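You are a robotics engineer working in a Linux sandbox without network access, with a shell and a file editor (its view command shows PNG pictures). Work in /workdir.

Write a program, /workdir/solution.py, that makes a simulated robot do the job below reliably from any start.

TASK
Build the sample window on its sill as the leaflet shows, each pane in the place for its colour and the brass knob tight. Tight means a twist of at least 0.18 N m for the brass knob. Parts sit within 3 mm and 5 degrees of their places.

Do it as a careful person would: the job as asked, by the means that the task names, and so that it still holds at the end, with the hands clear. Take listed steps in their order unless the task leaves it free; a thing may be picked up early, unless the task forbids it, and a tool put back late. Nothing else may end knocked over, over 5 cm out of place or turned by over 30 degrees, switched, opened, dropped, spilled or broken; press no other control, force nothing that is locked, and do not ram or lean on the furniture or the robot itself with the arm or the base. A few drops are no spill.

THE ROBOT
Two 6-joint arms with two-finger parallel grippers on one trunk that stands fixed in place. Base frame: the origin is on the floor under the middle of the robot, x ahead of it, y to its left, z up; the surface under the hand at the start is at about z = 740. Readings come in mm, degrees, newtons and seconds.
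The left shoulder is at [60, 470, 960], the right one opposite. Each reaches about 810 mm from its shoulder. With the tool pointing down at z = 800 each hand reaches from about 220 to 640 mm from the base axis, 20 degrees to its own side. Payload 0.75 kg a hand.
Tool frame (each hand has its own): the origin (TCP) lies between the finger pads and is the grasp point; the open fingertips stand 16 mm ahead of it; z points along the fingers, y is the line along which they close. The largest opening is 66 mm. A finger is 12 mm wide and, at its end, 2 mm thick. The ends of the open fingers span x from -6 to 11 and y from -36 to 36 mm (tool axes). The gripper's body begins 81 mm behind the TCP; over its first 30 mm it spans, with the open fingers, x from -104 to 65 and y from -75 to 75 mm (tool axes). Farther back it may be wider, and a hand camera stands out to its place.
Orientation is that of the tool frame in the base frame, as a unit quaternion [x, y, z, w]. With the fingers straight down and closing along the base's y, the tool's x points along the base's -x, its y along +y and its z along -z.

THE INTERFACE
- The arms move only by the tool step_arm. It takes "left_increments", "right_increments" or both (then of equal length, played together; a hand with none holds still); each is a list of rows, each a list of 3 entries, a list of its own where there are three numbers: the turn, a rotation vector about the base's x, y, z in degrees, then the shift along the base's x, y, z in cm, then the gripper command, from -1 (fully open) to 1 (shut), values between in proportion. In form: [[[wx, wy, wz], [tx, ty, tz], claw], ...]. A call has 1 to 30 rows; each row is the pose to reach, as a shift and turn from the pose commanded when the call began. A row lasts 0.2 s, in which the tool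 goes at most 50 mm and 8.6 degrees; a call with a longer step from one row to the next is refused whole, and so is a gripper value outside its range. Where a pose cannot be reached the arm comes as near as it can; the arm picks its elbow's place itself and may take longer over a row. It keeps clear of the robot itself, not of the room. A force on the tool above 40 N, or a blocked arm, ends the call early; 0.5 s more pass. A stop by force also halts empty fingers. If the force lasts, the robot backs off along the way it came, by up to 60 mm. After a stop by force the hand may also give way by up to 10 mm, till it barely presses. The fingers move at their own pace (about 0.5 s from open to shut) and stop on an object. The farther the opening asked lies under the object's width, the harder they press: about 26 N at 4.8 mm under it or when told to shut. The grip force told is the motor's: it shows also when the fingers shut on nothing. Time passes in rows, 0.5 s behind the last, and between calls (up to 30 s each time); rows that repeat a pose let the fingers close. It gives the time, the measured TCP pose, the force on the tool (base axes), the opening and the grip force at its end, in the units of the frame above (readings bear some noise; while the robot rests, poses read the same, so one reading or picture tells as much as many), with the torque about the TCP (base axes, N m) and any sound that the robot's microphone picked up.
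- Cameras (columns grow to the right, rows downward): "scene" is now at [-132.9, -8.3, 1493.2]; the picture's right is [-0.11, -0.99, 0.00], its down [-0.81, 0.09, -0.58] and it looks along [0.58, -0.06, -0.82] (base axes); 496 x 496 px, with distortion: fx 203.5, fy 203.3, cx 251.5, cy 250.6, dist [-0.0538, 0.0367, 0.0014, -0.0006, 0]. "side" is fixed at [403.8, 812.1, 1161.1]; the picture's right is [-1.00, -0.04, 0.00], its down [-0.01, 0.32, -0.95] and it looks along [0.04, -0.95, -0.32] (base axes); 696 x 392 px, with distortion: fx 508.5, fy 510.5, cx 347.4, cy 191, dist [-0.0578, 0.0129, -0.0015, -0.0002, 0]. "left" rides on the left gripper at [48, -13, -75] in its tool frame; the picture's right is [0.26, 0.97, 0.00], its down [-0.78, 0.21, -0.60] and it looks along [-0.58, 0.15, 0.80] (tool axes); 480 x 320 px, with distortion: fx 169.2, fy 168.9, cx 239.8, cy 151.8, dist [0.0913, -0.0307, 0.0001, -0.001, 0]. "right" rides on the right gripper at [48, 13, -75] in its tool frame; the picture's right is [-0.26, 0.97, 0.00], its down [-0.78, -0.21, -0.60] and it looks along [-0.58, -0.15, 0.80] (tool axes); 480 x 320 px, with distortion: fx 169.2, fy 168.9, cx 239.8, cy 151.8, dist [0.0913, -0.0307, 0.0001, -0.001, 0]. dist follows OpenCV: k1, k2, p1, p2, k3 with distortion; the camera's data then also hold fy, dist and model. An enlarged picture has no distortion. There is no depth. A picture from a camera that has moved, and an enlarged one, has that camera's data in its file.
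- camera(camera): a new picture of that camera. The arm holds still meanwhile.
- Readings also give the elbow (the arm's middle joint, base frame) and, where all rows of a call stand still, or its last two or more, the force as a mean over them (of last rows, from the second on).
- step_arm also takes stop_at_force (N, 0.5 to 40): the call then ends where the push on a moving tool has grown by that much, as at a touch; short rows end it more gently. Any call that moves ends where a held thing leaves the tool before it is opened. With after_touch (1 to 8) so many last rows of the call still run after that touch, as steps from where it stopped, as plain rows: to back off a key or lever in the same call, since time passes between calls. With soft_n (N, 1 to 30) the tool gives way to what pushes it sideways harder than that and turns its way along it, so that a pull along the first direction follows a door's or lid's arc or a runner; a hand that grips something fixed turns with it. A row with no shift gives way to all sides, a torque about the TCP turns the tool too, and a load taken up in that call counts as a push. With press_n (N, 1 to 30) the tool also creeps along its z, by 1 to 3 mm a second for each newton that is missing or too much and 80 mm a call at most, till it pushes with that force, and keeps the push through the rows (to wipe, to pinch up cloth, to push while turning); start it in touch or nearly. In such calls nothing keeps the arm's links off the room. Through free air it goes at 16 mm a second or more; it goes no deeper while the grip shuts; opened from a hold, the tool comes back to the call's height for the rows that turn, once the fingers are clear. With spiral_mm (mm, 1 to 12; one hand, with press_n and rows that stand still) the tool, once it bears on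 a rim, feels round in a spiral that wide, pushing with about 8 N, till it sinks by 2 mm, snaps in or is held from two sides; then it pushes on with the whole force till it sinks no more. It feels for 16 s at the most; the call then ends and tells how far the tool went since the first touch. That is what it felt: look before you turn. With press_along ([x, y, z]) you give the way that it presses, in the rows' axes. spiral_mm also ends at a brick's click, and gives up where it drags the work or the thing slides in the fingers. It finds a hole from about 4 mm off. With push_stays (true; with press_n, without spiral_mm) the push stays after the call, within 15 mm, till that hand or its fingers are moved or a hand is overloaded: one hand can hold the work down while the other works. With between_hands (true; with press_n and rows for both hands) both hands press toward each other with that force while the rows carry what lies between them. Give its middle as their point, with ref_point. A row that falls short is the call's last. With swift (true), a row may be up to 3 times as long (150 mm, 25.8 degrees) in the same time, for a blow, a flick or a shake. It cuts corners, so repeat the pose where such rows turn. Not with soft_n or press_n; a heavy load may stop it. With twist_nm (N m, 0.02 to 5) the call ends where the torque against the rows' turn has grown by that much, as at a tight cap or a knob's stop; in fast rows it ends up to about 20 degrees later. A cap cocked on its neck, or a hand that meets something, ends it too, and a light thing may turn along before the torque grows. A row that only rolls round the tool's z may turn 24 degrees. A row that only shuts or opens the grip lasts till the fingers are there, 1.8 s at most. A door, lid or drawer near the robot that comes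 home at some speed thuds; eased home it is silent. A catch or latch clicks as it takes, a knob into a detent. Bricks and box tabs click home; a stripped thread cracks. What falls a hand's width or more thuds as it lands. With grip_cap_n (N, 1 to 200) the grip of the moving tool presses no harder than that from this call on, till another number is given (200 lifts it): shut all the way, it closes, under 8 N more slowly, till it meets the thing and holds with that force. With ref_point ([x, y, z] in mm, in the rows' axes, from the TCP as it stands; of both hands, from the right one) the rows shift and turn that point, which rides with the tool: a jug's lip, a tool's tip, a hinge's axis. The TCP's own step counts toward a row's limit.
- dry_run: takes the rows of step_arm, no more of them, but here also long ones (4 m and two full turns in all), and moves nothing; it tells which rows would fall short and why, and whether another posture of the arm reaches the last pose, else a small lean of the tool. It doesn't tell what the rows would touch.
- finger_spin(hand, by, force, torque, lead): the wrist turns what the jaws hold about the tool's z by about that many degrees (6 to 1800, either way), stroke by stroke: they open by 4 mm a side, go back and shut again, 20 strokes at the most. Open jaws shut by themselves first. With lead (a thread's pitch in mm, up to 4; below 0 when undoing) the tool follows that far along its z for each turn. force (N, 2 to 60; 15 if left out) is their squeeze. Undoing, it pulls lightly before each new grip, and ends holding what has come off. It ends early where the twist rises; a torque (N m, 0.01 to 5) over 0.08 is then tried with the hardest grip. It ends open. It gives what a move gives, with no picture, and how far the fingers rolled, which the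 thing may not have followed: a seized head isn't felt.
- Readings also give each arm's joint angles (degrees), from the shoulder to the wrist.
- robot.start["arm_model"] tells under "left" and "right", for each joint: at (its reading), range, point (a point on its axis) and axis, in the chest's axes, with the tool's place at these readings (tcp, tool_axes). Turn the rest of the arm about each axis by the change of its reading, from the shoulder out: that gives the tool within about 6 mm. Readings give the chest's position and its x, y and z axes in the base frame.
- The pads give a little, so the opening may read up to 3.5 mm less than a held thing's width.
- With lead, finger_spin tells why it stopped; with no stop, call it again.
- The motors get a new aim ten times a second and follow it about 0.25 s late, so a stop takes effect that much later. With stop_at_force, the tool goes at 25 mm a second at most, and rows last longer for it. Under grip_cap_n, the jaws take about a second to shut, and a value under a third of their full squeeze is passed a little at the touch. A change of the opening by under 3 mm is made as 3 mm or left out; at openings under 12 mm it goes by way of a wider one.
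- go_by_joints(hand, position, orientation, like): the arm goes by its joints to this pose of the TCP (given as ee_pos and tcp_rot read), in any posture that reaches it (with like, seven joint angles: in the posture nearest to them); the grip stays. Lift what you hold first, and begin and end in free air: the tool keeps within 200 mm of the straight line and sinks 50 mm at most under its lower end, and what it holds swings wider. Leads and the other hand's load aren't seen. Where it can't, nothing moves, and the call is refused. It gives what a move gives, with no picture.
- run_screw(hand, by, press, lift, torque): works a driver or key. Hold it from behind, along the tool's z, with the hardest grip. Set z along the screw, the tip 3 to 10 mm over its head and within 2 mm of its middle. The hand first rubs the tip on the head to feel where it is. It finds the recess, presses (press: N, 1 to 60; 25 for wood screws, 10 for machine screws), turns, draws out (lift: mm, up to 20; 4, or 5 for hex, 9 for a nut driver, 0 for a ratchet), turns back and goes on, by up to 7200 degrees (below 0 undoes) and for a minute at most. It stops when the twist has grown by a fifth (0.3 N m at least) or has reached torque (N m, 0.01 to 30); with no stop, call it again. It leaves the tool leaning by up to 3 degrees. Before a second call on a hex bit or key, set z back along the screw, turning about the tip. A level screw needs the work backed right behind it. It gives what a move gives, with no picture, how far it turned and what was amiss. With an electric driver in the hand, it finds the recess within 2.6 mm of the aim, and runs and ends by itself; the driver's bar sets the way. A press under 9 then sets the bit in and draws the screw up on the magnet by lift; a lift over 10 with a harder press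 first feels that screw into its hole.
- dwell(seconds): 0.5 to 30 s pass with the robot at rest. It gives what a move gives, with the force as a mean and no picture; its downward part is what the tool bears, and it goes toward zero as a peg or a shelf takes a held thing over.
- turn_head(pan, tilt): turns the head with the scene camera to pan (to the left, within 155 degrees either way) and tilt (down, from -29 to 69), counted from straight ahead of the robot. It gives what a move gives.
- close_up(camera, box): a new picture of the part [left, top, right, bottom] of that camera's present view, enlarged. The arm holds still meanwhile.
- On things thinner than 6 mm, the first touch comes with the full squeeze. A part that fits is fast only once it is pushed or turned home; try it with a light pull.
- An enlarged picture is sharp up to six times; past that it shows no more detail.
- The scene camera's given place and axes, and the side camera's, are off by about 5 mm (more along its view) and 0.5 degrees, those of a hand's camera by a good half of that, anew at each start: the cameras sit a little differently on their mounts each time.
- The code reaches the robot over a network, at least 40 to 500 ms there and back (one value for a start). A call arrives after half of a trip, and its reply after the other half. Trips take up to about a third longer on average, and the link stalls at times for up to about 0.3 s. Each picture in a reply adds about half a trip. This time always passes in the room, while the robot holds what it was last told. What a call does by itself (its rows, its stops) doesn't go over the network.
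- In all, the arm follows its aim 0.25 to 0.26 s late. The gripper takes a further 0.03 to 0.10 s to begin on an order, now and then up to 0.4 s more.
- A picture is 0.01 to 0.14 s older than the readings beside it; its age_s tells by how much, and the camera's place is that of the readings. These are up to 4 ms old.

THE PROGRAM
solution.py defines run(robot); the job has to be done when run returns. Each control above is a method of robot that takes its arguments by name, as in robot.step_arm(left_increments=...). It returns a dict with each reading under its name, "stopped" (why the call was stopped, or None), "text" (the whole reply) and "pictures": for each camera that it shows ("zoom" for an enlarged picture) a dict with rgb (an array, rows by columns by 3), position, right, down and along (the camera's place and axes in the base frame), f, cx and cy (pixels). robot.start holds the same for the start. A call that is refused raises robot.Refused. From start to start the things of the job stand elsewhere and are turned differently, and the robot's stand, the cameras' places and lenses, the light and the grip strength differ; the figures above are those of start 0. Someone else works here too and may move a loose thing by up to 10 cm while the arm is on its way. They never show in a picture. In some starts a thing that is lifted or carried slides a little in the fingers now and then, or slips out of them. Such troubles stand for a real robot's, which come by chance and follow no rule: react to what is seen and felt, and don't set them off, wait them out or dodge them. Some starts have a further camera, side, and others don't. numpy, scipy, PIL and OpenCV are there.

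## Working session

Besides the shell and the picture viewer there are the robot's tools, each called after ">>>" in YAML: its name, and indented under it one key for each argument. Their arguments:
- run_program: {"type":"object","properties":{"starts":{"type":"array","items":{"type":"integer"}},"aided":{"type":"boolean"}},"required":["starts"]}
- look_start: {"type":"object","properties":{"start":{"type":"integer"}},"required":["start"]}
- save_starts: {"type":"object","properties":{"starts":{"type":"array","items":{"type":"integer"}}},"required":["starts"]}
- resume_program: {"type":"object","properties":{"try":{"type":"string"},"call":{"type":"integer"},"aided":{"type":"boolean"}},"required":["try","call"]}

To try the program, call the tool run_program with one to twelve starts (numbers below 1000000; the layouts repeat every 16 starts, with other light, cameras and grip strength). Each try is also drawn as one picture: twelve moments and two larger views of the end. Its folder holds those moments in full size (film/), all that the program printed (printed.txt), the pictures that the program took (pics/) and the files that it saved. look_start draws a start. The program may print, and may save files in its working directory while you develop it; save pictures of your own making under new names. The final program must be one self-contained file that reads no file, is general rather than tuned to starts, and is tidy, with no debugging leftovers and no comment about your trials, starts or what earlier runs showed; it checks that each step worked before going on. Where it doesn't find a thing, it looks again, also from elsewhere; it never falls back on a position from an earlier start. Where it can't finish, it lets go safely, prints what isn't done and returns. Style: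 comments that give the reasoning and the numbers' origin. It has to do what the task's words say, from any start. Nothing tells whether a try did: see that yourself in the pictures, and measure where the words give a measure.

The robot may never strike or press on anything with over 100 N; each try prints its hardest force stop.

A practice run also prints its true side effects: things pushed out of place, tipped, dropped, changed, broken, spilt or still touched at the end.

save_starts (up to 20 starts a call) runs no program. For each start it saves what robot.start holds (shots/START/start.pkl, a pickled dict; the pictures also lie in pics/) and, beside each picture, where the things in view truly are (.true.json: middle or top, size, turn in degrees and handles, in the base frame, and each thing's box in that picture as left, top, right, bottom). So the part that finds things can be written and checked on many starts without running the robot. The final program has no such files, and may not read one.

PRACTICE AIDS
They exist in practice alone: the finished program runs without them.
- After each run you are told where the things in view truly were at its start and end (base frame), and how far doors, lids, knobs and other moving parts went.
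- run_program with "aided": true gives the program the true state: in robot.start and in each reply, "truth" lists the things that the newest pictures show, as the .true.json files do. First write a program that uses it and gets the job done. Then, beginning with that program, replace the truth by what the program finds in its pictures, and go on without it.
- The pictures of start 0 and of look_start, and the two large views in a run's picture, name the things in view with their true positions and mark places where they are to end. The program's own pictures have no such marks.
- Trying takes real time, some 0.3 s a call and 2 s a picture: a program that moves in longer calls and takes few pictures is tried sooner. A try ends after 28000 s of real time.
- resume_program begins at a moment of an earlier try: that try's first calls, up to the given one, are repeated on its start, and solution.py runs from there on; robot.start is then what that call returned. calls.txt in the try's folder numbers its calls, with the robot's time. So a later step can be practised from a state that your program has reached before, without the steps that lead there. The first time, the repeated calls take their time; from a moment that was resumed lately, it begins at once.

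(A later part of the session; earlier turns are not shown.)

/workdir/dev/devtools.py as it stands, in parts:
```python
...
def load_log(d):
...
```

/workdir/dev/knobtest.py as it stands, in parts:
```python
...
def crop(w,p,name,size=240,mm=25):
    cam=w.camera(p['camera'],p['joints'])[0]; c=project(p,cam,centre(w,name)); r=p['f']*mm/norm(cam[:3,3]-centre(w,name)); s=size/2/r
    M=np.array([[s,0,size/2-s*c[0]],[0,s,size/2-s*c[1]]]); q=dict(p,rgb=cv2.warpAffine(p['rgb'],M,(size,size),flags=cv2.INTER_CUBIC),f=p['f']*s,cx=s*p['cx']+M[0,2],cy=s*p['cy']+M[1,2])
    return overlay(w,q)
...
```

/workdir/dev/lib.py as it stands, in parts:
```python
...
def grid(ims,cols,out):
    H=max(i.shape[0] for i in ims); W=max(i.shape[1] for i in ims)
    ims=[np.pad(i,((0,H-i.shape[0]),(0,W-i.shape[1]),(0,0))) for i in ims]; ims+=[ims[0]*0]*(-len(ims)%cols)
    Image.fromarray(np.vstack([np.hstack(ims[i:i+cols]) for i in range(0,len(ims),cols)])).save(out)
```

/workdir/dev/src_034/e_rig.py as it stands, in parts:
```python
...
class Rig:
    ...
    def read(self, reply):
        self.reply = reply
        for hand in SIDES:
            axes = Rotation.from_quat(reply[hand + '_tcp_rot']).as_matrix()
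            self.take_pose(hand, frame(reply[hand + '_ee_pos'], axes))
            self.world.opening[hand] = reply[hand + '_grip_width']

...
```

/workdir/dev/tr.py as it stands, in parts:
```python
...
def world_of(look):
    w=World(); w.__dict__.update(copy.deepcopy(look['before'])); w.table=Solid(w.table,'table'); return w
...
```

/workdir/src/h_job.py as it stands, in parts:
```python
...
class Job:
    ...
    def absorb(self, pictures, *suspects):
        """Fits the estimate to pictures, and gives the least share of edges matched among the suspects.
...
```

>>> run_program:
  starts: [66,68,67,69]
  aided: true

```text
start 66: the program ran to its end; ended at 548 s after 214 calls; force stops 0; side effects: win knob is still touched; picture: runs/036_start66/film.png
truly, at the start (base frame, mm): window stile middle [546.0, 335.0, 837.0], turned -97.0 degrees; window mullion middle [476.0, 344.0, 845.0], turned -97.0 degrees; window stile middle [407.0, 353.0, 837.0], turned 83.0 degrees; frosted pane middle [468.0, -258.0, 781.0], turned -93.0 degrees; bronze pane middle [368.0, -252.0, 781.0], turned -93.0 degrees; tinted pane middle [518.0, -261.0, 781.0], turned -93.0 degrees; solar pane middle [418.0, -255.0, 781.0], turned -93.0 degrees; glazing bar middle [248.0, 105.0, 748.0], turned 88.0 degrees; glazing bar middle [247.0, -49.0, 748.0], turned 95.0 degrees; head rail middle [339.0, 7.0, 749.0], turned -84.0 degrees; brass knob middle [307.0, 211.0, 752.0], turned -129.0 degrees; window sill middle [475.0, 40.0, 755.0], turned -90.0 degrees; pane block middle [443.0, -257.0, 750.0], turned -93.0 degrees; post block middle [476.0, 344.0, 754.0], turned -97.0 degrees
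truly, at the end (base frame, mm): window stile middle [546.0, 335.0, 837.0], turned -97.0 degrees; window mullion middle [476.0, 344.0, 845.0], turned -97.0 degrees; window stile middle [407.0, 353.0, 837.0], turned 83.0 degrees; frosted pane middle [468.0, -258.0, 781.0], turned -93.0 degrees; bronze pane middle [368.0, -252.0, 781.0], turned -93.0 degrees; tinted pane middle [518.0, -261.0, 781.0], turned -93.0 degrees; solar pane middle [418.0, -255.0, 781.0], turned -93.0 degrees; glazing bar middle [248.0, 105.0, 748.0], turned 88.0 degrees; glazing bar middle [247.0, -49.0, 748.0], turned 95.0 degrees; head rail middle [339.0, 7.0, 749.0], turned -84.0 degrees; brass knob middle [363.0, 185.0, 799.0], turned 121.0 degrees; window sill middle [475.0, 40.0, 755.0], turned -90.0 degrees; post block middle [476.0, 344.0, 754.0], turned -97.0 degrees; leaflet middle [711.0, 24.0, 873.0], turned -95.0 degrees; pane block middle [443.0, -257.0, 750.0], turned -93.0 degrees

start 68: the program ran to its end; ended at 1162 s after 425 calls; force stops 0; side effects: win knob is still touched; picture: runs/036_start68/film.png
truly, at the start (base frame, mm): window stile middle [496.0, 308.0, 837.0], turned -82.0 degrees; window mullion middle [427.0, 298.0, 845.0], turned -82.0 degrees; window stile middle [358.0, 289.0, 837.0], turned 98.0 degrees; frosted pane middle [441.0, -285.0, 781.0], turned -89.0 degrees; bronze pane middle [341.0, -287.0, 781.0], turned -89.0 degrees; tinted pane middle [491.0, -285.0, 781.0], turned -89.0 degrees; solar pane middle [391.0, -286.0, 781.0], turned -89.0 degrees; glazing bar middle [315.0, 415.0, 748.0], turned -7.0 degrees; glazing bar middle [362.0, -162.0, 748.0], turned 180.0 degrees; head rail middle [300.0, 27.0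, 749.0], turned -93.0 degrees; brass knob middle [538.0, 20.0, 752.0], turned 44.0 degrees; window sill middle [425.0, 40.0, 755.0], turned -90.0 degrees; post block middle [427.0, 298.0, 754.0], turned -82.0 degrees; pane block middle [416.0, -286.0, 750.0], turned -89.0 degrees; leaflet middle [712.0, -64.0, 873.0], turned -78.0 degrees
truly, at the end (base frame, mm): window stile middle [496.0, 308.0, 837.0], turned -82.0 degrees; window mullion middle [427.0, 298.0, 845.0], turned -82.0 degrees; window stile middle [358.0, 289.0, 837.0], turned 98.0 degrees; frosted pane middle [441.0, -285.0, 781.0], turned -89.0 degrees; bronze pane middle [341.0, -287.0, 781.0], turned -89.0 degrees; tinted pane middle [491.0, -285.0, 781.0], turned -89.0 degrees; solar pane middle [391.0, -286.0, 781.0], turned -89.0 degrees; glazing bar middle [315.0, 415.0, 748.0], turned -7.0 degrees; glazing bar middle [362.0, -162.0, 748.0], turned 180.0 degrees; head rail middle [259.0, -4.0, 749.0], turned -92.0 degrees; brass knob middle [255.0, -291.0, 799.0], turned -5.0 degrees; pane block middle [416.0, -286.0, 750.0], turned -89.0 degrees; window sill middle [425.0, 40.0, 755.0], turned -90.0 degrees; post block middle [427.0, 298.0, 754.0], turned -82.0 degrees

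start 67: the program ran to its end; ended at 451 s after 187 calls; force stops 0; side effects: win head is still touched; picture: runs/036_start67/film.png
truly, at the start (base frame, mm): window stile middle [644.0, 289.0, 837.0], turned -60.0 degrees; window mullion middle [583.0, 254.0, 845.0], turned -60.0 degrees; window stile middle [523.0, 219.0, 837.0], turned 120.0 degrees; frosted pane middle [533.0, -393.0, 781.0], turned -66.0 degrees; bronze pane middle [442.0, -434.0, 781.0], turned -66.0 degrees; tinted pane middle [579.0, -372.0, 781.0], turned -66.0 degrees; solar pane middle [488.0, -413.0, 781.0], turned -66.0 degrees; glazing bar middle [299.0, -149.0, 748.0], turned -97.0 degrees; glazing bar middle [365.0, -93.0, 748.0], turned -94.0 degrees; head rail middle [418.0, -72.0, 749.0], turned -90.0 degrees; brass knob middle [399.0, -264.0, 752.0], turned -63.0 degrees; window sill middle [525.0, -60.0, 755.0], turned -90.0 degrees; pane block middle [511.0, -403.0, 750.0], turned -66.0 degrees; post block middle [583.0, 254.0, 754.0], turned -60.0 degrees
truly, at the end (base frame, mm): window stile middle [644.0, 289.0, 837.0], turned -60.0 degrees; window mullion middle [583.0, 254.0, 845.0], turned -60.0 degrees; window stile middle [523.0, 219.0, 837.0], turned 120.0 degrees; frosted pane middle [533.0, -393.0, 781.0], turned -66.0 degrees; bronze pane middle [442.0, -434.0, 781.0], turned -66.0 degrees; tinted pane middle [579.0, -372.0, 781.0], turned -66.0 degrees; solar pane middle [488.0, -413.0, 781.0], turned -66.0 degrees; glazing bar middle [299.0, -149.0, 748.0], turned -97.0 degrees; glazing bar middle [290.0, 23.0, 748.0], turned -89.0 degrees; head rail middle [418.0, -74.0, 792.0], turned -90.0 degrees; brass knob middle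 [399.0, -264.0, 752.0], turned -63.0 degrees; window sill middle [525.0, -60.0, 755.0], turned -90.0 degrees; pane block middle [511.0, -403.0, 750.0], turned -66.0 degrees; leaflet middle [777.0, -63.0, 873.0], turned -89.0 degrees; post block middle [583.0, 254.0, 754.0], turned -60.0 degrees

start 69: the program ran to its end; ended at 706 s after 264 calls; force stops 0; side effects: win head is still touched; picture: runs/036_start69/film.png
truly, at the start (base frame, mm): window stile middle [633.0, 177.0, 837.0], turned -108.0 degrees; window mullion middle [567.0, 199.0, 845.0], turned -108.0 degrees; window stile middle [500.0, 221.0, 837.0], turned 72.0 degrees; frosted pane middle [564.0, -423.0, 781.0], turned -123.0 degrees; bronze pane middle [481.0, -368.0, 781.0], turned -123.0 degrees; tinted pane middle [606.0, -450.0, 781.0], turned -123.0 degrees; solar pane middle [523.0, -395.0, 781.0], turned -123.0 degrees; glazing bar middle [386.0, 157.0, 748.0], turned -84.0 degrees; glazing bar middle [346.0, -315.0, 748.0], turned 36.0 degrees; head rail middle [420.0, -93.0, 749.0], turned -85.0 degrees; brass knob middle [359.0, -22.0, 752.0], turned 170.0 degrees; pane block middle [544.0, -409.0, 750.0], turned -123.0 degrees; window sill middle [525.0, -60.0, 755.0], turned -90.0 degrees
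truly, at the end (base frame, mm): window stile middle [633.0, 177.0, 837.0], turned -108.0 degrees; window mullion middle [567.0, 199.0, 845.0], turned -108.0 degrees; window stile middle [500.0, 221.0, 837.0], turned 72.0 degrees; frosted pane middle [564.0, -423.0, 781.0], turned -123.0 degrees; bronze pane middle [481.0, -368.0, 781.0], turned -123.0 degrees; tinted pane middle [606.0, -450.0, 781.0], turned -123.0 degrees; solar pane middle [523.0, -395.0, 781.0], turned -123.0 degrees; glazing bar middle [389.0, 157.0, 748.0], turned -82.0 degrees; glazing bar middle [346.0, -315.0, 748.0], turned 36.0 degrees; head rail middle [342.0, -445.0, 1101.0], turned -125.0 degrees; brass knob middle [359.0, -22.0, 752.0], turned 170.0 degrees; pane block middle [544.0, -409.0, 750.0], turned -123.0 degrees
```

```bash
cd /workdir; for s in 66 68 67 69; do echo "=== $s"; grep "^ROUTE\|^HELD\|^DROP\|^FOUND\|^RIGHTED\|SETBACK\|poise\|Error\|laid\|MOVED\|heard\|width" runs/036_start$s/printed.txt | cut -c1-230 | head -90; done
```

```text
=== 66
ROUTE knob L w27 at(0,16) tilt 20 az -122 camdn seat up [-0. -0.  1.] 
   width 27.2 33.0 off [ 0.78 -0.68  0.65  0.21 -0.   -0.07]
HELD knob [308.16 212.16 788.59] [-0.13  0.    0.99] [([309.0, 210.0, 800.0], -129.0, 0)]
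DROP knob [557.94 141.83 776.52] [-0.02  0.45  0.89]
   poise 8206(0 0) 8061(187 90) 8030(60 3) 8007(200 90) 7983(213 63) 7948(207 69) 7896(11 -2) 7892(145 90)
FOUND knob (array([558.43, 135.88, 752.21]), array([ 0., -0.,  1.]), 'heading 117') [([561.0, 138.0, 752.0], -8.0, 0)]
ROUTE knob L w27 at(0,16) tilt 20 az -30 camdn seat up [ 0. -0.  1.] 
   poise 5140(130 0) 5085(-2 0) 4902(208 90) 4878(202 90) 4762(200 72) 4744(131 90) 4655(132 90) 4604(116 90)
   poise 4389(127 0) 4370(0 0) 4172(339 -3) 4149(182 5) 4140(103 90) 4139(218 90) 4133(-30 0) 4128(108 90)
   width 27.2 33.1 off [ 0.94  0.15  0.09 -0.26  0.16 -0.06]
RIGHTED knob [558.44 137.59 781.68] [-0.13  0.02  0.99] [([560.0, 139.0, 796.0], -8.0, 0)]
ROUTE knob L w28 at(-3,17) tilt 20 az -27 camdn seat up [-0.13  0.02  0.99] 
HELD knob [558.44 137.59 781.68] [-0.13  0.02  0.99] [([561.0, 139.0, 797.0], -8.0, 0)]
DROP knob [469.52 259.68 786.35] [-0.    0.71  0.7 ]
   poise 8245(-10 180) 7837(269 173) 7432(-17 0) 7421(173 90) 7344(275 170) 7318(190 90) 7180(289 2) 7135(169 164)
FOUND knob (array([509.82, 278.03, 749.63]), array([-0.  ,  0.02, -1.  ]), 'heading 54') [([510.0, 280.0, 752.0], -107.0, 180)]
ROUTE knob L w27 at(0,10) tilt 31 az 70 camup rest up [-0.    0.02 -1.  ] [-0.98  0.   -0.21]
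   poise 3289(54 179) 3233(0 180) 3149(314 180) 2884(57 166) 2807(3 0) 2765(-37 0) 2728(289 2) 2714(6 90)
   poise 2260(42 178) 2225(0 180) 2173(6 0) 2054(28 90) 2048(38 90) 2036(-21 90) 2029(325 165) 2018(330 90)
   width 26.8 33.4 off [ 0.62 -0.94  0.29  0.21  0.23  0.12]
   laid [ 0.84 -1.63  0.13 -0.04 -0.02 -0.24]
ROUTE knob L w27 at(0,16) tilt 42 az -151 camdn seat up [-0.98 -0.   -0.21] 
   poise 4648(23 91) 4451(40 90) 4448(16 90) 4357(26 0) 4278(66 90) 4254(-2 12) 4231(140 90) 4118(103 67)
SETBACK the knob is not where it was
   poise 8218(29 92) 8006(30 90) 7840(27 90) 7491(25 0) 7259(47 90) 7166(183 -6) 7104(232 90) 7040(149 3)
ROUTE knob L w27 at(0,16) tilt 37 az -147 camup seat up [-0.85 -0.53 -0.04] 
   poise 4307(29 92) 4191(30 90) 3887(146 90) 3753(159 90) 3747(148 90) 3716(-22 0) 3694(146 59) 3676(265 90)
   poise 4123(30 89) 4103(30 90) 4091(30 90) 3690(143 90) 3670(-11 0) 3633(274 90) 3561(23 29) 3553(61 10)
   width 26.8 33.0 off [-0.73  0.41  1.4   0.08  0.08  0.03]
RIGHTED knob [349.29 180.27 798.45] [-1.    0.01  0.06] [([361.0, 187.0, 800.0], 122.0, 90)]
ROUTE knob L w27 at(1,15) tilt 35 az -151 camup seat up [-1.    0.01  0.06] 
HELD knob [349.29 180.27 798.45] [-1.    0.01  0.06] [([362.0, 186.0, 801.0], 122.0, 90)]
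DROP knob [349.29 180.27 798.45] [-1.    0.01  0.06]
   poise 8094(30 90) 8043(35 90) 7757(23 90) 7570(378 90) 7397(-36 0) 7313(148 90) 7184(142 -2) 7059(216 90)
FOUND knob (array([360.97, 185.91, 753.66]), array([-0.88, -0.47, -0.03]), 'heading 30') [([362.0, 186.0, 754.0], 121.0, 90)]
ROUTE knob L w27 at(0,16) tilt 32 az -154 camdn seat up [-0.88 -0.47 -0.03] 
   poise 4892(30 92) 4839(30 90) 4789(28 90) 4640(22 90) 4585(391 90) 4549(-11 0) 4296(143 90) 4231(143 90)
   poise 4964(31 90) 4908(30 90) 4735(38 90) 4722(16 0) 4712(24 92) 4578(9 90) 4567(313 2) 4458(234 1)
   width 27.2 33.2 off [-0.86  0.35 -1.94 -0.13  0.04  0.06]
RIGHTED knob [351.21 177.71 801.18] [ 0.97  0.05 -0.22] [([363.0, 185.0, 799.0], 121.0, 90)]
=== 68
ROUTE knob L w27 at(0,16) tilt 30 az -29 camup seat up [-0.  0.  1.] 
   width 26.6 33.3 off [ 0.55  0.31 -0.21 -0.06  0.26  0.2 ]
HELD knob [541.75  22.42 779.98] [-0.04 -0.    1.  ] [([536.0, 21.0, 792.0], 44.0, 1)]
DROP knob [541.75  22.42 779.98] [-0.04 -0.    1.  ]
   poise 7512(-0 0) 7308(35 2) 7215(269 -2) 7193(207 9) 6958(195 90) 6941(190 68) 6867(110 90) 6818(205 90)
FOUND knob (array([541.43,  22.08, 752.41]), array([0., 0., 1.]), 'heading -104') [([536.0, 21.0, 752.0], 44.0, 0)]
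ROUTE knob L w27 at(0,16) tilt 30 az -32 camup seat up [0. 0. 1.] 
   poise 3724(-104 0) 3705(-0 0) 3579(71 40) 3551(66 37) 3493(143 38) 3490(182 46) 3479(46 66) 3460(16 28)
   poise 4185(101 1) 4105(-20 0) 3995(150 45) 3988(323 20) 3974(115 42) 3944(180 45) 3937(63 37) 3897(90 45)
   width 26.7 33.3 off [-0.31 -0.18 -0.09 -0.06 -0.24 -0.12]
RIGHTED knob [539.74  22.89 781.04] [-0.01  0.03  1.  ] [([535.0, 22.0, 793.0], 44.0, 0)]
ROUTE knob L w27 at(1,15) tilt 31 az -33 camup seat up [-0.01  0.03  1.  ] 
HELD knob [539.74  22.89 781.04] [-0.01  0.03  1.  ] [([535.0, 21.0, 794.0], 44.0, 0)]
DROP knob [590.22 181.54 783.59] [0.01 0.35 0.94]
   poise 8016(-5 180) 7739(-11 180) 7652(190 181) 7339(129 177) 6961(54 0) 6643(214 -1) 6496(17 90) 6454(-0 90)
FOUND knob (array([561.09, 166.73, 750.23]), array([-0.02, -0.01, -1.  ]), 'heading -16') [([557.0, 165.0, 752.0], -171.0, 180)]
ROUTE knob L w27 at(0,10) tilt 21 az -28 camdn rest up [-0.02 -0.01 -1.  ] [-0.  0. -1.]
   poise 5106(-12 179) 5046(15 180) 4898(395 178) 4886(82 180) 4886(312 178) 4777(157 178) 4731(226 183) 4565(-4 0)
   poise 4400(-23 179) 4241(0 180) 4193(183 181) 4095(66 174) 4081(269 179) 3967(141 175) 3745(181 90) 3740(-3 0)
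   width 26.7 32.8 off [-0.52  0.45 -0.19 -0.02 -0.05 -0.12]
   laid [ 1.88 -1.45  1.37 -0.4  -0.48 -0.04]
ROUTE knob L w27 at(0,10) tilt 0 az 45 cam rest up [-0.  0. -1.] [-0.  0. -1.]
   poise 5514(46 180) 5413(-11 180) 5312(19 180) 5275(55 173) 4999(147 172) 4873(-2 0) 4785(159 -1) 4677(174 90)
   poise 4466(30 180) 4422(0 180) 3762(14 0) 3615(186 90) 3614(181 3) 3607(182 90) 3601(216 90) 3571(104 8)
   width 27.2 33.1 off [ 0.15 -0.24  1.14 -0.36 -0.04 -0.09]
   laid [ 0.89 -0.9   1.5  -0.07 -0.21  0.13]
ROUTE knob L w27 at(0,10) tilt 0 az 38 cam rest up [-0.  0. -1.] [-0.  0. -1.]
   poise 5716(34 180) 5599(-9 180) 5432(251 174) 5380(219 175) 5291(143 180) 5065(297 177) 4685(17 0) 4552(96 90)
   poise 4772(-114 179) 4722(-1 180) 4542(245 179) 4532(16 180) 4497(361 181) 4474(72 182) 4449(133 180) 4124(241 168)
   width 26.7 33.1 off [ 0.06  0.29  1.18  0.06  0.05 -0.11]
   laid [ 1.03 -1.43  1.95 -0.38 -0.3  -0.11]
ROUTE knob L w27 at(0,10) tilt 0 az -29 cam rest up [-0.  0. -1.] [-0.  0. -1.]
   poise 5132(-29 180) 5065(0 180) 4843(110 177) 4810(39 178) 4773(182 177) 4686(91 174) 4220(19 0) 4093(169 69)
   poise 4075(101 179) 4007(0 180) 3918(78 173) 3834(187 179) 3365(-16 0) 3249(310 90) 3217(186 90) 3182(71 90)
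   width 27.2 33.5 off [-0.4   0.12 -0.05  0.11  0.16 -0.01]
   laid [ 2.03 -0.31  1.84 -0.3  -0.25  0.13]
ROUTE knob L w27 at(0,10) tilt 0 az 86 cam rest up [-0. -0. -1.] [-0.  0. -1.]
   poise 5473(86 180) 5461(-4 180) 5207(81 180) 5169(204 180) 4814(43 176) 4641(5 0) 4502(70 4) 4312(247 90)
   poise 4084(-67 179) 4018(-11 180) 3884(261 180) 3875(139 179) 3299(-3 0) 3229(355 90) 3188(179 90) 3121(244 90)
   width 27.2 32.6 off [ 0.17  0.45  1.18 -0.11 -0.04  0.01]
   laid [ 0.31 -0.01  1.25 -0.04  0.06  0.19]
SETBACK too many
   MOVED rail 0.11127300127489063 [ 33.42 -39.72   0.27   0.01   0.01   0.94]
   poise 6742(-35 180) 6635(10 180) 5905(126 172) 5826(7 0) 5569(127 4) 5419(206 90) 5328(224 64) 5276(225 90)
ROUTE knob L w27 at(0,10) tilt 4 az 142 camup rest up [-0.    0.02 -1.  ] [-0.  0. -1.]
   poise 5880(-0 179) 5775(-6 180) 5620(73 176) 5535(279 185) 5024(14 0) 4875(211 90) 4773(44 11) 4763(40 90)
   poise 5085(-2 179) 5011(0 180) 4841(104 180) 4402(87 175) 4239(42 0) 4132(212 90) 3991(178 90) 3962(56 90)
   width 27.2 33.1 off [ 1.01  0.3   1.46 -0.04  0.17  0.06]
   laid [ 0.84 -0.49  1.76 -0.15 -0.08 -0.  ]
ROUTE knob R w27 at(0,10) tilt 40 az 90 camdn rest up [-0.  0. -1.] [ 0.98  0.   -0.21]
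   poise 4000(-74 180) 3949(-18 180) 3825(36 179) 3762(119 182) 3537(284 172) 3467(240 181) 3211(269 90) 3202(270 90)
   poise 5452(42 180) 5399(6 180) 4910(46 185) 4654(-23 175) 4497(73 181) 4209(15 0) 4025(118 3) 4020(266 90)
   width 27.3 33.2 off [ 0.65 -0.15  1.11  0.02  0.15  0.09]
   laid [-0.35  0.75  0.22  0.19  0.05  0.43]
ROUTE knob R w27 at(0,16) tilt 52 az -89 camdn seat up [ 0.98 -0.   -0.21] 
   poise 5075(85 90) 5073(91 86) 4992(85 90) 4906(79 90) 4843(85 92) 4730(60 90) 4714(0 0) 4699(122 90)
SETBACK the knob is not where it was
   poise 4146(83 90) 4135(90 90) 4119(91 92) 4087(86 90) 3985(5 0) 3847(196 90) 3746(185 90) 3675(333 90)
ROUTE knob R w27 at(0,16) tilt 11 az -97 camdn seat up [-0.02 -1.   -0.02] 
   poise 3426(90 91) 3368(90 90) 3335(88 90) 3184(73 90) 3157(199 39) 3122(-13 0) 3064(213 40) 3048(0 7)
   poise 3589(91 91) 3555(90 90) 3429(85 90) 3373(81 54) 3347(-7 0) 3342(86 55) 3327(5 48) 3308(193 45)
   width 27.3 33.7 off [-0.34  0.01  0.24  0.32 -0.07 -0.18]
RIGHTED knob [ 261.15 -302.28  802.24] [ 1.   -0.02 -0.01] [([255.0, -291.0, 802.0], -5.0, 84)]
ROUTE knob R w28 at(0,15) tilt 11 az -94 camdn seat up [ 1.   -0.02 -0.01] 
HELD knob [ 261.15 -302.28  802.24] [ 1.   -0.02 -0.01] [([255.0, -291.0, 802.0], -5.0, 84)]
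DROP knob [ 261.15 -302.28  802.24] [ 1.   -0.02 -0.01]
   poise 4228(90 90) 4077(-19 0) 4014(194 90) 3981(188 90) 3916(194 73) 3915(356 31) 3907(332 90) 3891(3 30)
FOUND knob (array([ 260.7 , -290.98,  753.45]), array([-0.04, -0.99,  0.11]), 'heading 91') [([255.0, -291.0, 754.0], -5.0, 84)]
ROUTE knob R w27 at(0,16) tilt 9 az -103 camdn seat up [-0.04 -0.99  0.11] 
   poise 3873(91 84) 3837(90 90) 3529(-1 0) 3503(68 90) 3489(66 90) 3434(0 45) 3427(210 90) 3423(186 56)
   poise 3424(89 83) 3366(90 90) 3358(89 90) 3135(6 0) 3113(0 45) 3054(192 30) 3053(189 37) 3051(359 40)
   width 27.3 33.1 off [ 0.48  0.53 -2.22 -0.38  0.35 -0.28]
RIGHTED knob [ 261.08 -302.25  799.15] [ 1.   -0.01  0.07] [([255.0, -291.0, 799.0], -5.0, 84)]
=== 67
ROUTE second bar R w20 at(0,8) tilt 45 az 85 camdn seat up [ 0. -0.  1.] 
   width 19.1 33.1 off [-0.19  0.97 -0.38 -0.2   0.22 -0.08]
HELD second bar [361.11 -96.26 794.04] [-0. -0.  1.] [([299.0, -149.0, 748.0], -97.0, 0), ([364.0, -93.0, 795.0], -94.0, 0)]
DROP second bar [361.11 -96.26 794.04] [-0. -0.  1.]
FOUND second bar (array([362.36, -96.71, 747.99]), array([-0.  , -0.01,  1.  ]), 'heading 158') [([299.0, -149.0, 748.0], -97.0, 0), ([364.0, -93.0, 748.0], -94.0, 0)]
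ROUTE second bar R w20 at(0,8) tilt 45 az 85 camdn seat up [-0.   -0.01  1.  ] 
   width 19.1 33.1 off [ 0.88  0.02  0.59 -0.17  0.04 -0.01]
RIGHTED second bar [363.46 -96.18 795.63] [ 0.   -0.01  1.  ] [([299.0, -149.0, 748.0], -97.0, 0), ([365.0, -93.0, 796.0], -94.0, 0)]
ROUTE second bar R w20 at(1,8) tilt 45 az 85 camdn seat up [ 0.   -0.01  1.  ] 
HELD second bar [363.46 -96.18 795.63] [ 0.   -0.01  1.  ] [([299.0, -149.0, 748.0], -97.0, 0), ([365.0, -93.0, 796.0], -94.0, 0)]
DROP second bar [363.46 -96.18 795.63] [ 0.   -0.01  1.  ]
FOUND second bar (array([365.75, -96.57, 747.95]), array([-0.  , -0.01,  1.  ]), 'heading 165') [([299.0, -149.0, 748.0], -97.0, 0), ([367.0, -93.0, 748.0], -95.0, 0)]
ROUTE second bar R w20 at(0,8) tilt 45 az 83 camdn seat up [-0.   -0.01  1.  ] 
   width 19.1 32.7 off [-0.3  -1.45  0.76  0.44 -0.03  0.04]
RIGHTED second bar [366.7  -95.9  793.78] [ 0.01 -0.01  1.  ] [([299.0, -149.0, 748.0], -97.0, 0), ([369.0, -93.0, 795.0], -95.0, 1)]
ROUTE rail R w28 at(0,4) tilt 30 az 89 camdn seat up [0. 0. 1.] 
   laid [ 0.62  0.49 -0.8   0.21 -0.19  0.06]
   width 26.9 32.9 off [-1.07  0.   -0.27 -0.04  0.17 -0.  ]
HELD rail [417.28 -75.48 792.98] [-0.  0.  1.] [([418.0, -73.0, 793.0], -90.0, 0)]
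DROP rail [417.28 -75.48 792.98] [-0.  0.  1.]
FOUND rail (array([417.52, -76.28, 749.13]), array([-0.  , -0.01,  1.  ]), 'heading 170') [([418.0, -72.0, 749.0], -90.0, 0)]
ROUTE rail R w28 at(0,4) tilt 30 az 88 camdn seat up [-0.   -0.01  1.  ] 
   width 26.9 33.0 off [-0.37  0.1   0.58  0.02 -0.34 -0.12]
RIGHTED rail [416.42 -77.95 790.88] [-0.01 -0.    1.  ] [([418.0, -74.0, 792.0], -90.0, 0)]
=== 69
ROUTE rail R w28 at(0,4) tilt 30 az 95 camdn seat up [0. 0. 1.] 
   width 27.0 33.2 off [-1.32 -0.75 -0.53  0.2  -0.2   0.05]
HELD rail [419.7  -93.55 792.46] [-0.    0.01  1.  ] [([420.0, -94.0, 792.0], -85.0, 1)]
DROP rail [419.7  -93.55 792.46] [-0.    0.01  1.  ]
FOUND rail (array([ 421.92, -115.21,  749.13]), array([-0.  ,  0.01, -1.  ]), 'heading -10') [([421.0, -94.0, 749.0], -85.0, 0)]
ROUTE rail L w28 at(20,-4) tilt 40 az -84 camup pass up [-0.    0.01 -1.  ] [0.64 0.32 0.7 ]
   width 27.0 33.0 off [ 0.53  0.2   0.63 -0.09 -0.05 -0.3 ]
   width 27.0 33.0 off [-1.01  0.38 -0.03  0.09  0.13  0.09]
SETBACK the rail lies otherwise in the fingers
ROUTE rail R w27 at(-24,4) tilt 30 az 54 camdn pass up [-0.87 -0.02 -0.49] [-0.78  0.43  0.45]
   width 27.0 33.3 off [ 0.01  0.39  0.27 -0.08  0.1   0.15]
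ROUTE rail L w27 at(40,4) tilt 109 az -89 camup pass up [-0.79  0.44  0.43] [ 0.35 -0.05  0.94]
   width 27.0 32.7 off [1.88 0.57 0.78 0.13 0.21 0.16]
ROUTE rail R w27 at(-1,-5) tilt 52 az 142 camdn seat up [ 0.37 -0.08  0.93] 
RIGHTED rail [ 308.46  -68.23 1002.23] [ 0.37 -0.08  0.93] [([309.0, -69.0, 1002.0], -33.0, 22)]
ROUTE second bar L w20 at(0,8) tilt 40 az -84 camdn seat up [-0.  0.  1.] 
   width 18.9 32.7 off [ 0.94  0.5   1.23 -0.17  0.14 -0.22]
HELD second bar [385.7  157.19 793.51] [ 0. -0.  1.] [([386.0, 157.0, 794.0], -84.0, 0), ([346.0, -315.0, 748.0], 36.0, 0)]
DROP second bar [385.7  157.19 793.51] [ 0. -0.  1.]
   MOVED first bar 0.8310286450620503 [-312.66 -357.57    2.59    0.11    0.38   61.37]
FOUND second bar (array([ 344.66, -315.2 ,  748.47]), array([-0.  , -0.01,  1.  ]), 'heading 109') [([389.0, 157.0, 748.0], -82.0, 0), ([346.0, -315.0, 748.0], 36.0, 0)]
ROUTE second bar R w20 at(0,8) tilt 35 az -143 camup seat up [-0.   -0.01  1.  ] 
SETBACK there is no spot to lay the rail on
ROUTE second bar R w20 at(0,8) tilt 35 az -143 camup seat up [-0.   -0.01  1.  ] 
SETBACK there is no spot to lay the rail on
ROUTE second bar R w20 at(0,8) tilt 35 az -143 camup seat up [-0.   -0.01  1.  ] 
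SETBACK there is no spot to lay the rail on
ROUTE second bar R w20 at(0,8) tilt 35 az -143 camup seat up [-0.   -0.02  1.  ] 
SETBACK there is no spot to lay the rail on
ROUTE second bar R w20 at(0,8) tilt 35 az -143 camup seat up [-0.   -0.02  1.  ] 
SETBACK there is no spot to lay the rail on
ROUTE second bar R w20 at(0,8) tilt 35 az -143 camup seat up [-0.   -0.02  1.  ] 
SETBACK there is no spot to lay the rail on
ROUTE second bar R w20 at(0,8) tilt 35 az -143 camup seat up [-0.   -0.02  1.  ] 
SETBACK there is no spot to lay the rail on
ROUTE second bar R w20 at(0,8) tilt 35 az -142 camup seat up [-0.   -0.02  1.  ] 
SETBACK there is no spot to lay the rail on
```

```bash
cd /workdir; grep -n "RIGHTED\|ROUTE\|SETBACK\|look .* knob [12]" runs/036_start66/printed.txt | sed -n '/ROUTE knob L w27 at(0,16) tilt 37/,$p' | cut -c1-60 | head -60; grep -n "RIGHTED rail\|ROUTE rail\|SETBACK the rail\|^  look" runs/036_start69/printed.txt | sed -n '/ROUTE rail/,/RIGHTED/p' | awk '{print $1,$2,$3,$4,$5,$6,$7,$8}' | grep -A2 "ROUTE\|SETB" | head -50
```

```text
208:ROUTE knob L w27 at(0,16) tilt 37 az -147 camup seat up 
210:  look 116 (#170) 0.3s s l l far stile 9 0.79, first bar
212:  look 117 (#170) 0.3s s l l far stile 9 0.79, first bar
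214:  look 118 (#170) 0.4s s l l far stile 9 0.79, first bar
216:  look 119 (#175) 0.4s s l l far stile 9 0.75, first bar
218:  look 120 (#175) 0.3s s l l far stile 9 0.75, first bar
220:  look 121 (#175) 0.3s s l l far stile 9 0.75, first bar
222:  look 122 (#181) 0.4s s l l far stile 25 0.63, first ba
223:  look 123 (#181) 0.4s s l l far stile 25 0.63, first ba
224:  look 124 (#181) 0.5s s l l far stile 25 0.63, first ba
225:  look 125 (#181) 0.6s s l l far stile 25 0.63, first ba
226:  look 126 (#181) 0.4s s l l far stile 24 0.66, first ba
228:  look 127 (#181) 0.4s s l l far stile 25 0.63, first ba
229:  look 128 (#181) 0.4s s l l far stile 25 0.63, first ba
230:RIGHTED knob [349.29 180.27 798.45] [-1.    0.01  0.06] 
231:ROUTE knob L w27 at(1,15) tilt 35 az -151 camup seat up 
255:  look 141 (#195) 0.5s s s s l r s l r blue 67 0.62, bro
257:  look 142 (#195) 0.5s s s s l r s l r blue 67 0.62, bro
259:ROUTE knob L w27 at(0,16) tilt 32 az -154 camdn seat up 
261:  look 143 (#201) 0.2s s l l far stile 9 0.75, first bar
263:  look 144 (#201) 0.2s s l l far stile 9 0.75, first bar
265:  look 145 (#201) 0.3s s l l far stile 9 0.75, first bar
267:  look 146 (#206) 0.2s s l l far stile 5 0.75, first bar
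269:  look 147 (#206) 0.3s s l l far stile 5 0.75, first bar
271:  look 148 (#206) 0.3s s l l far stile 5 0.75, first bar
273:  look 149 (#213) 0.2s s l l far stile 16 0.90, first ba
274:  look 150 (#213) 0.3s s l l far stile 16 0.90, first ba
275:  look 151 (#213) 0.4s s l l far stile 16 0.90, first ba
276:  look 152 (#213) 0.3s s l l far stile 16 0.90, first ba
277:  look 153 (#213) 0.5s s l l far stile 16 0.90, first ba
279:  look 154 (#213) 0.2s s l l far stile 16 0.90, first ba
280:  look 155 (#213) 0.3s s l l far stile 16 0.90, first ba
281:RIGHTED knob [351.21 177.71 801.18] [ 0.97  0.05 -0.22] 
47:ROUTE rail R w28 at(0,4) tilt 30 az
48: look 23 (#52) 0.2s s r r
50: look 24 (#52) 0.5s s r r
--
96:ROUTE rail L w28 at(20,-4) tilt 40 az
97: look 54 (#83) 0.2s s l l
98: look 55 (#83) 0.3s s l l
--
145:SETBACK the rail lies otherwise in the fingers
146: look 93 (#127) 0.2s s s s
148: look 94 (#127) 0.3s s s s
--
164:ROUTE rail R w27 at(-24,4) tilt 30 az
165: look 105 (#131) 0.3s s r r
166: look 106 (#131) 0.3s s r r
--
184:ROUTE rail L w27 at(40,4) tilt 109 az
185: look 121 (#158) 0.2s s l l
186: look 122 (#158) 0.2s s l l
--
204:ROUTE rail R w27 at(-1,-5) tilt 52 az
205:RIGHTED rail [ 308.46 -68.23 1002.23] [ 0.37
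```

```bash
cd /workdir; cat > /tmp/d.py <<'P'
exec(open('/workdir/dev/knobtest.py').read())
out=[]
for run,looks in (('036_start66',[118,121,129,148,155]),):
    L=load_log('/workdir/runs/'+run)
    for i in looks:
        w=world_of(L['looks'][min(i+1,len(L['looks'])-1)]); out.append(crop(w,L['looks'][i]['pictures'][-1],'knob',400,20))
L=load_log('/workdir/runs/036_start68'); n=len(L['looks'])
for i in (n-12,n-9,n-2):
        w=world_of(L['looks'][i+1]); out.append(crop(w,L['looks'][i]['pictures'][-1],'knob',400,20))
grid(out,4,'/tmp/a.png')
L=load_log('/workdir/runs/036_start69'); out=[]
for i in (54,105,121,122,130,135):
    out+=[p['rgb'] for p in L['looks'][i]['pictures'][:2]]
grid(out,4,'/tmp/b.png')
P
python3 /tmp/d.py
```

```text
Traceback (most recent call last):
  File "/tmp/d.py", line 6, in <module>
    w=world_of(L['looks'][min(i+1,len(L['looks'])-1)]); out.append(crop(w,L['looks'][i]['pictures'][-1],'knob',400,20))
                                                                   ~~~~^^^^^^^^^^^^^^^^^^^^^^^^^^^^^^^^^^^^^^^^^^^^^^^
  File "<string>", line 6, in crop
  File "<string>", line 6, in centre
  File "<string>", line 568, in pose
  File "<string>", line 550, in locate
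KeyError: 'knob'
```

View /tmp/a.png

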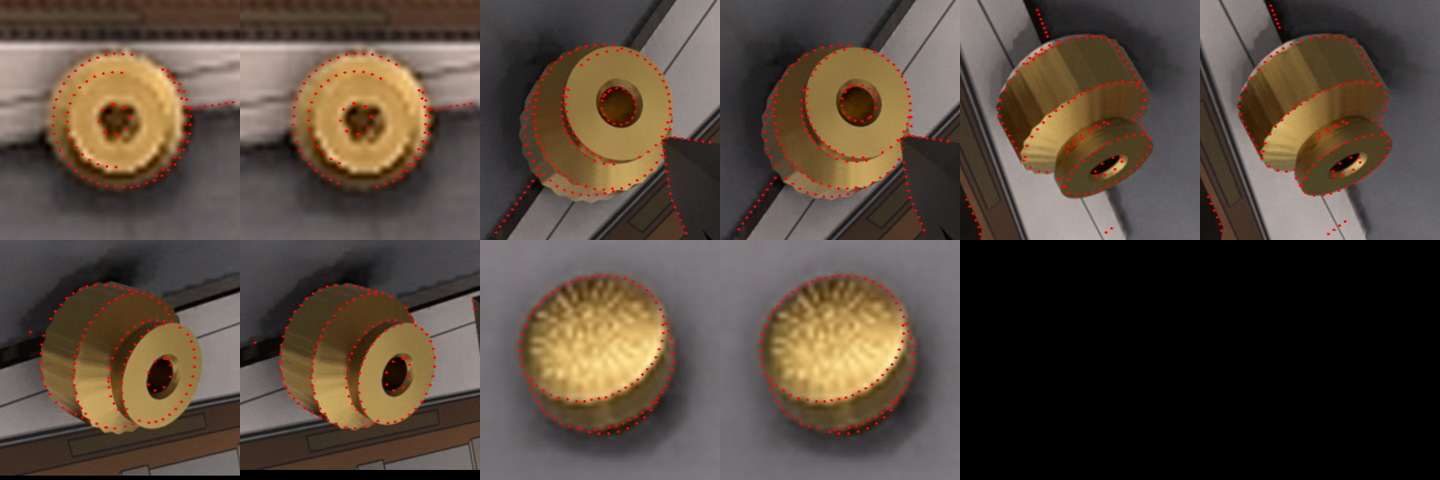

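View /tmp/b.png

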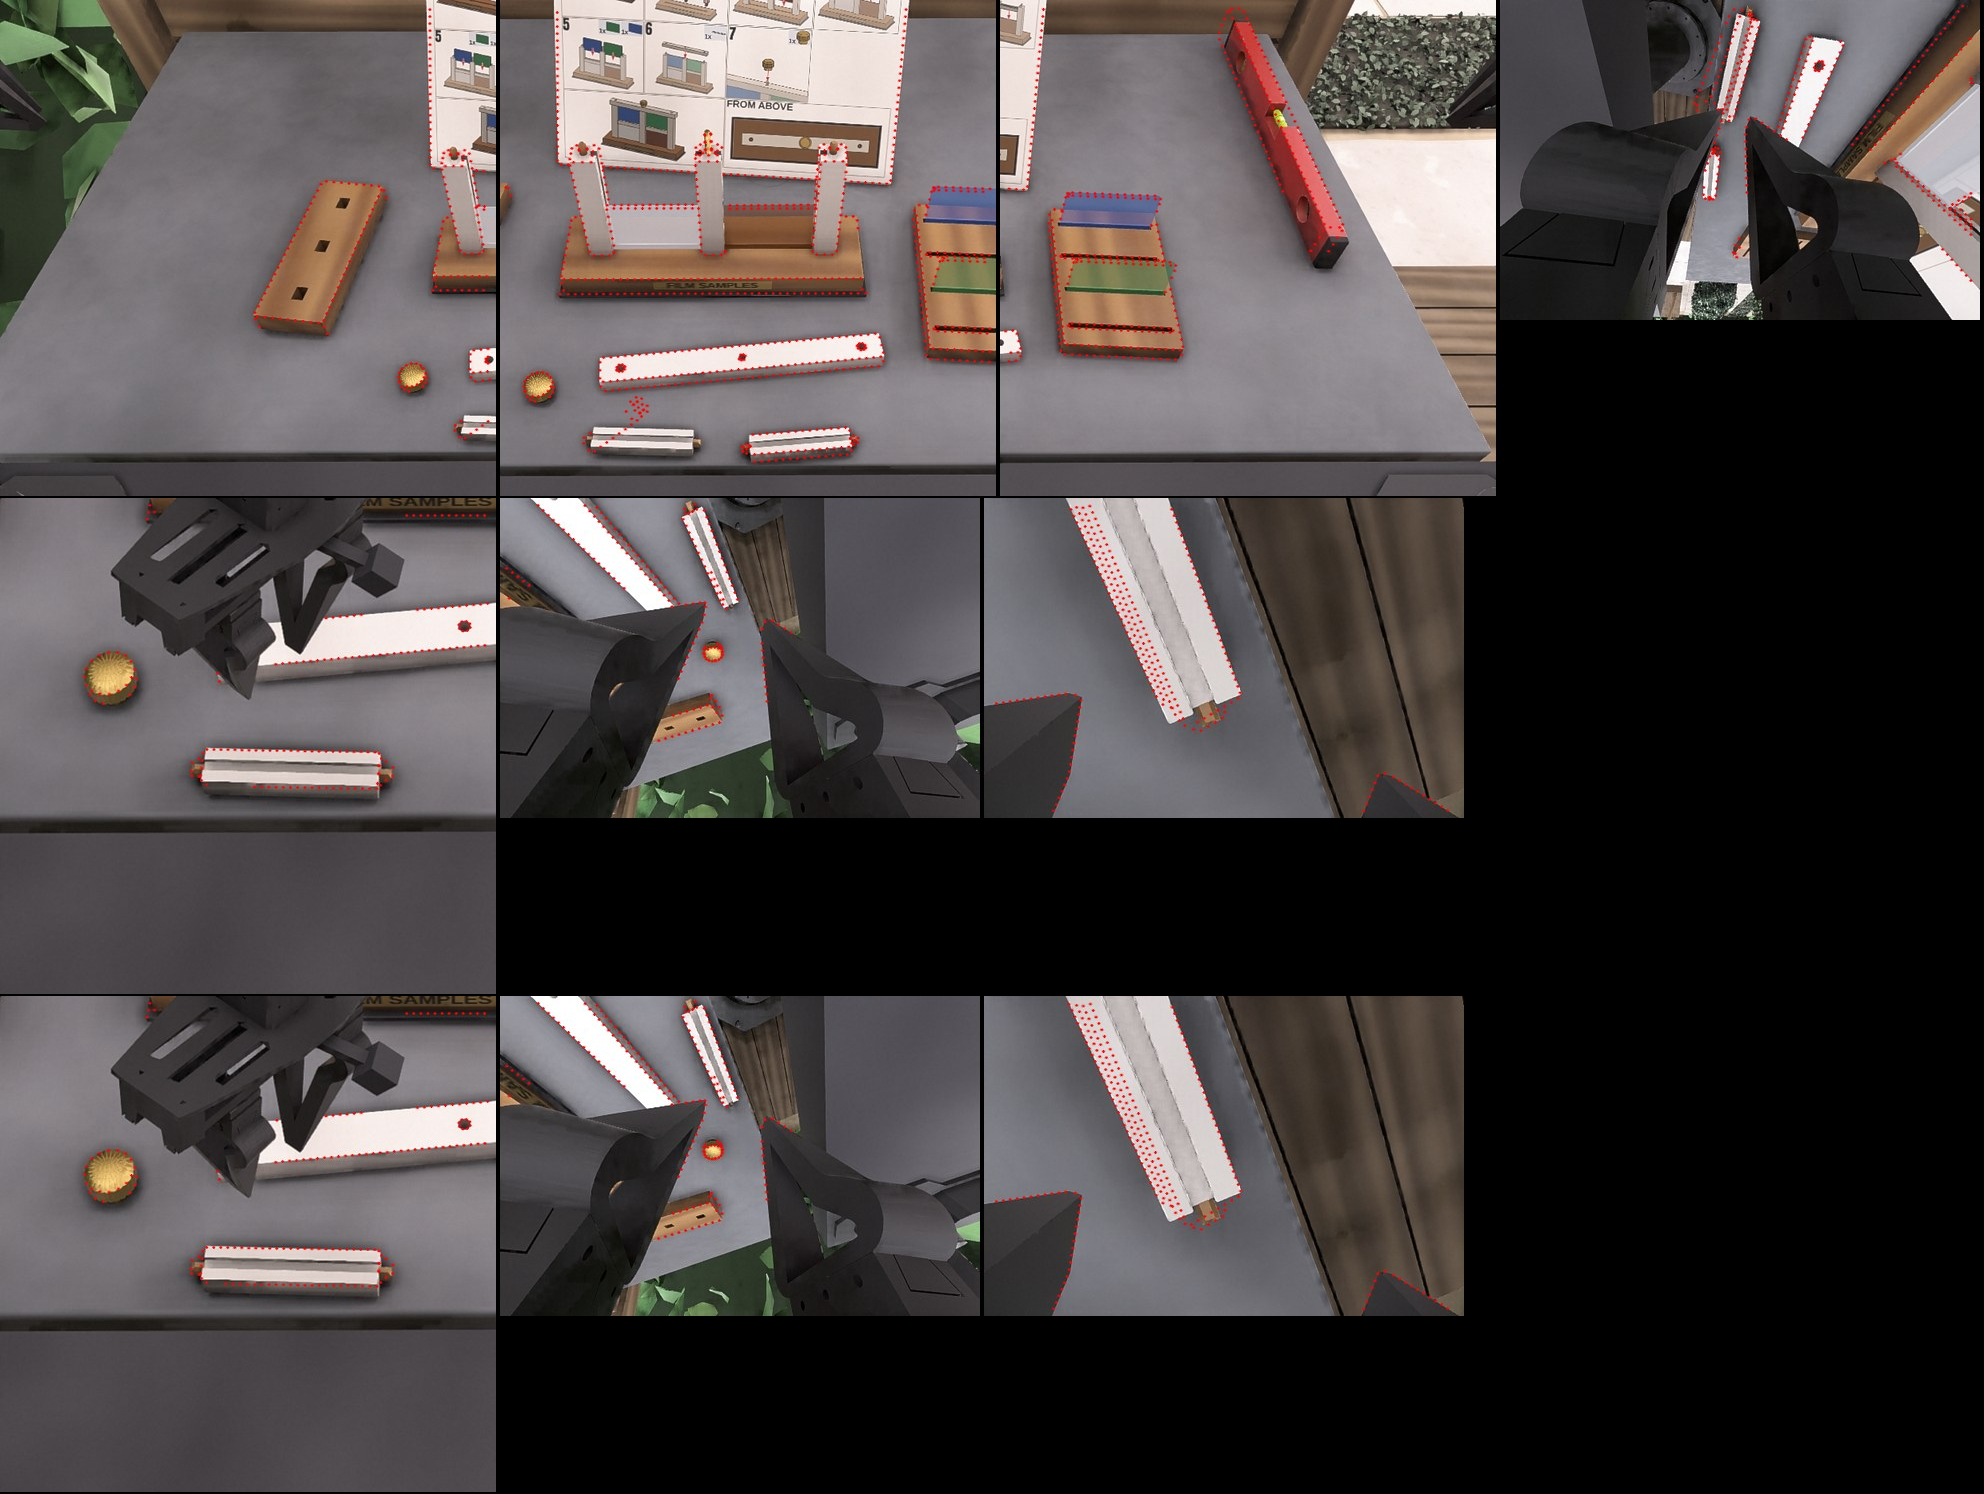

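```bash
cd /workdir; rm /tmp/a.png /tmp/b.png; sed -i "s/w=world_of(L\['looks'\]\[min(i+1,len(L\['looks'\])-1)\])/w=world_of(L['looks'][i])/; s/w=world_of(L\['looks'\]\[i+1\])/w=world_of(L['looks'][i])/; s/(n-12,n-9,n-2)/(n-11,n-8,n-1)/" /tmp/d.py; sed -i "s/out.append(crop(w,L/w.absorb(L['looks'][i]['pictures']); out.append(crop(w,L/" /tmp/d.py; python3 /tmp/d.py && ls /tmp/a.png /tmp/b.png
```

```text
Traceback (most recent call last):
  File "/tmp/d.py", line 6, in <module>
    w=world_of(L['looks'][i]); w.absorb(L['looks'][i]['pictures']); out.append(crop(w,L['looks'][i]['pictures'][-1],'knob',400,20))
                                                                               ~~~~^^^^^^^^^^^^^^^^^^^^^^^^^^^^^^^^^^^^^^^^^^^^^^^
  File "<string>", line 6, in crop
  File "<string>", line 6, in centre
  File "<string>", line 568, in pose
  File "<string>", line 550, in locate
KeyError: 'knob'
```

```bash
cd /workdir; cat > /tmp/d.py <<'P'
exec(open('/workdir/dev/knobtest.py').read())
out=[]
for run,looks in (('036_start66',[117,120,129,147,155]),('036_start68',[-11,-8,-1])):
    L=load_log('/workdir/runs/'+run)
    for i in looks:
        while 'knob' not in L['looks'][i]['before']['carrier']: i-=1
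        w=world_of(L['looks'][i]); w.absorb(L['looks'][i]['pictures']); out.append(crop(w,L['looks'][i]['pictures'][-1],'knob',400,20))
grid(out,4,'/tmp/a.png')
L=load_log('/workdir/runs/036_start69'); out=[]
for i in (54,105,121,122,130,135):
    out+=[p['rgb'] for p in L['looks'][i]['pictures'][:2]]
grid(out,4,'/tmp/b.png')
P
python3 /tmp/d.py && ls /tmp/a.png /tmp/b.png
```

```text
/tmp/a.png
/tmp/b.png
```

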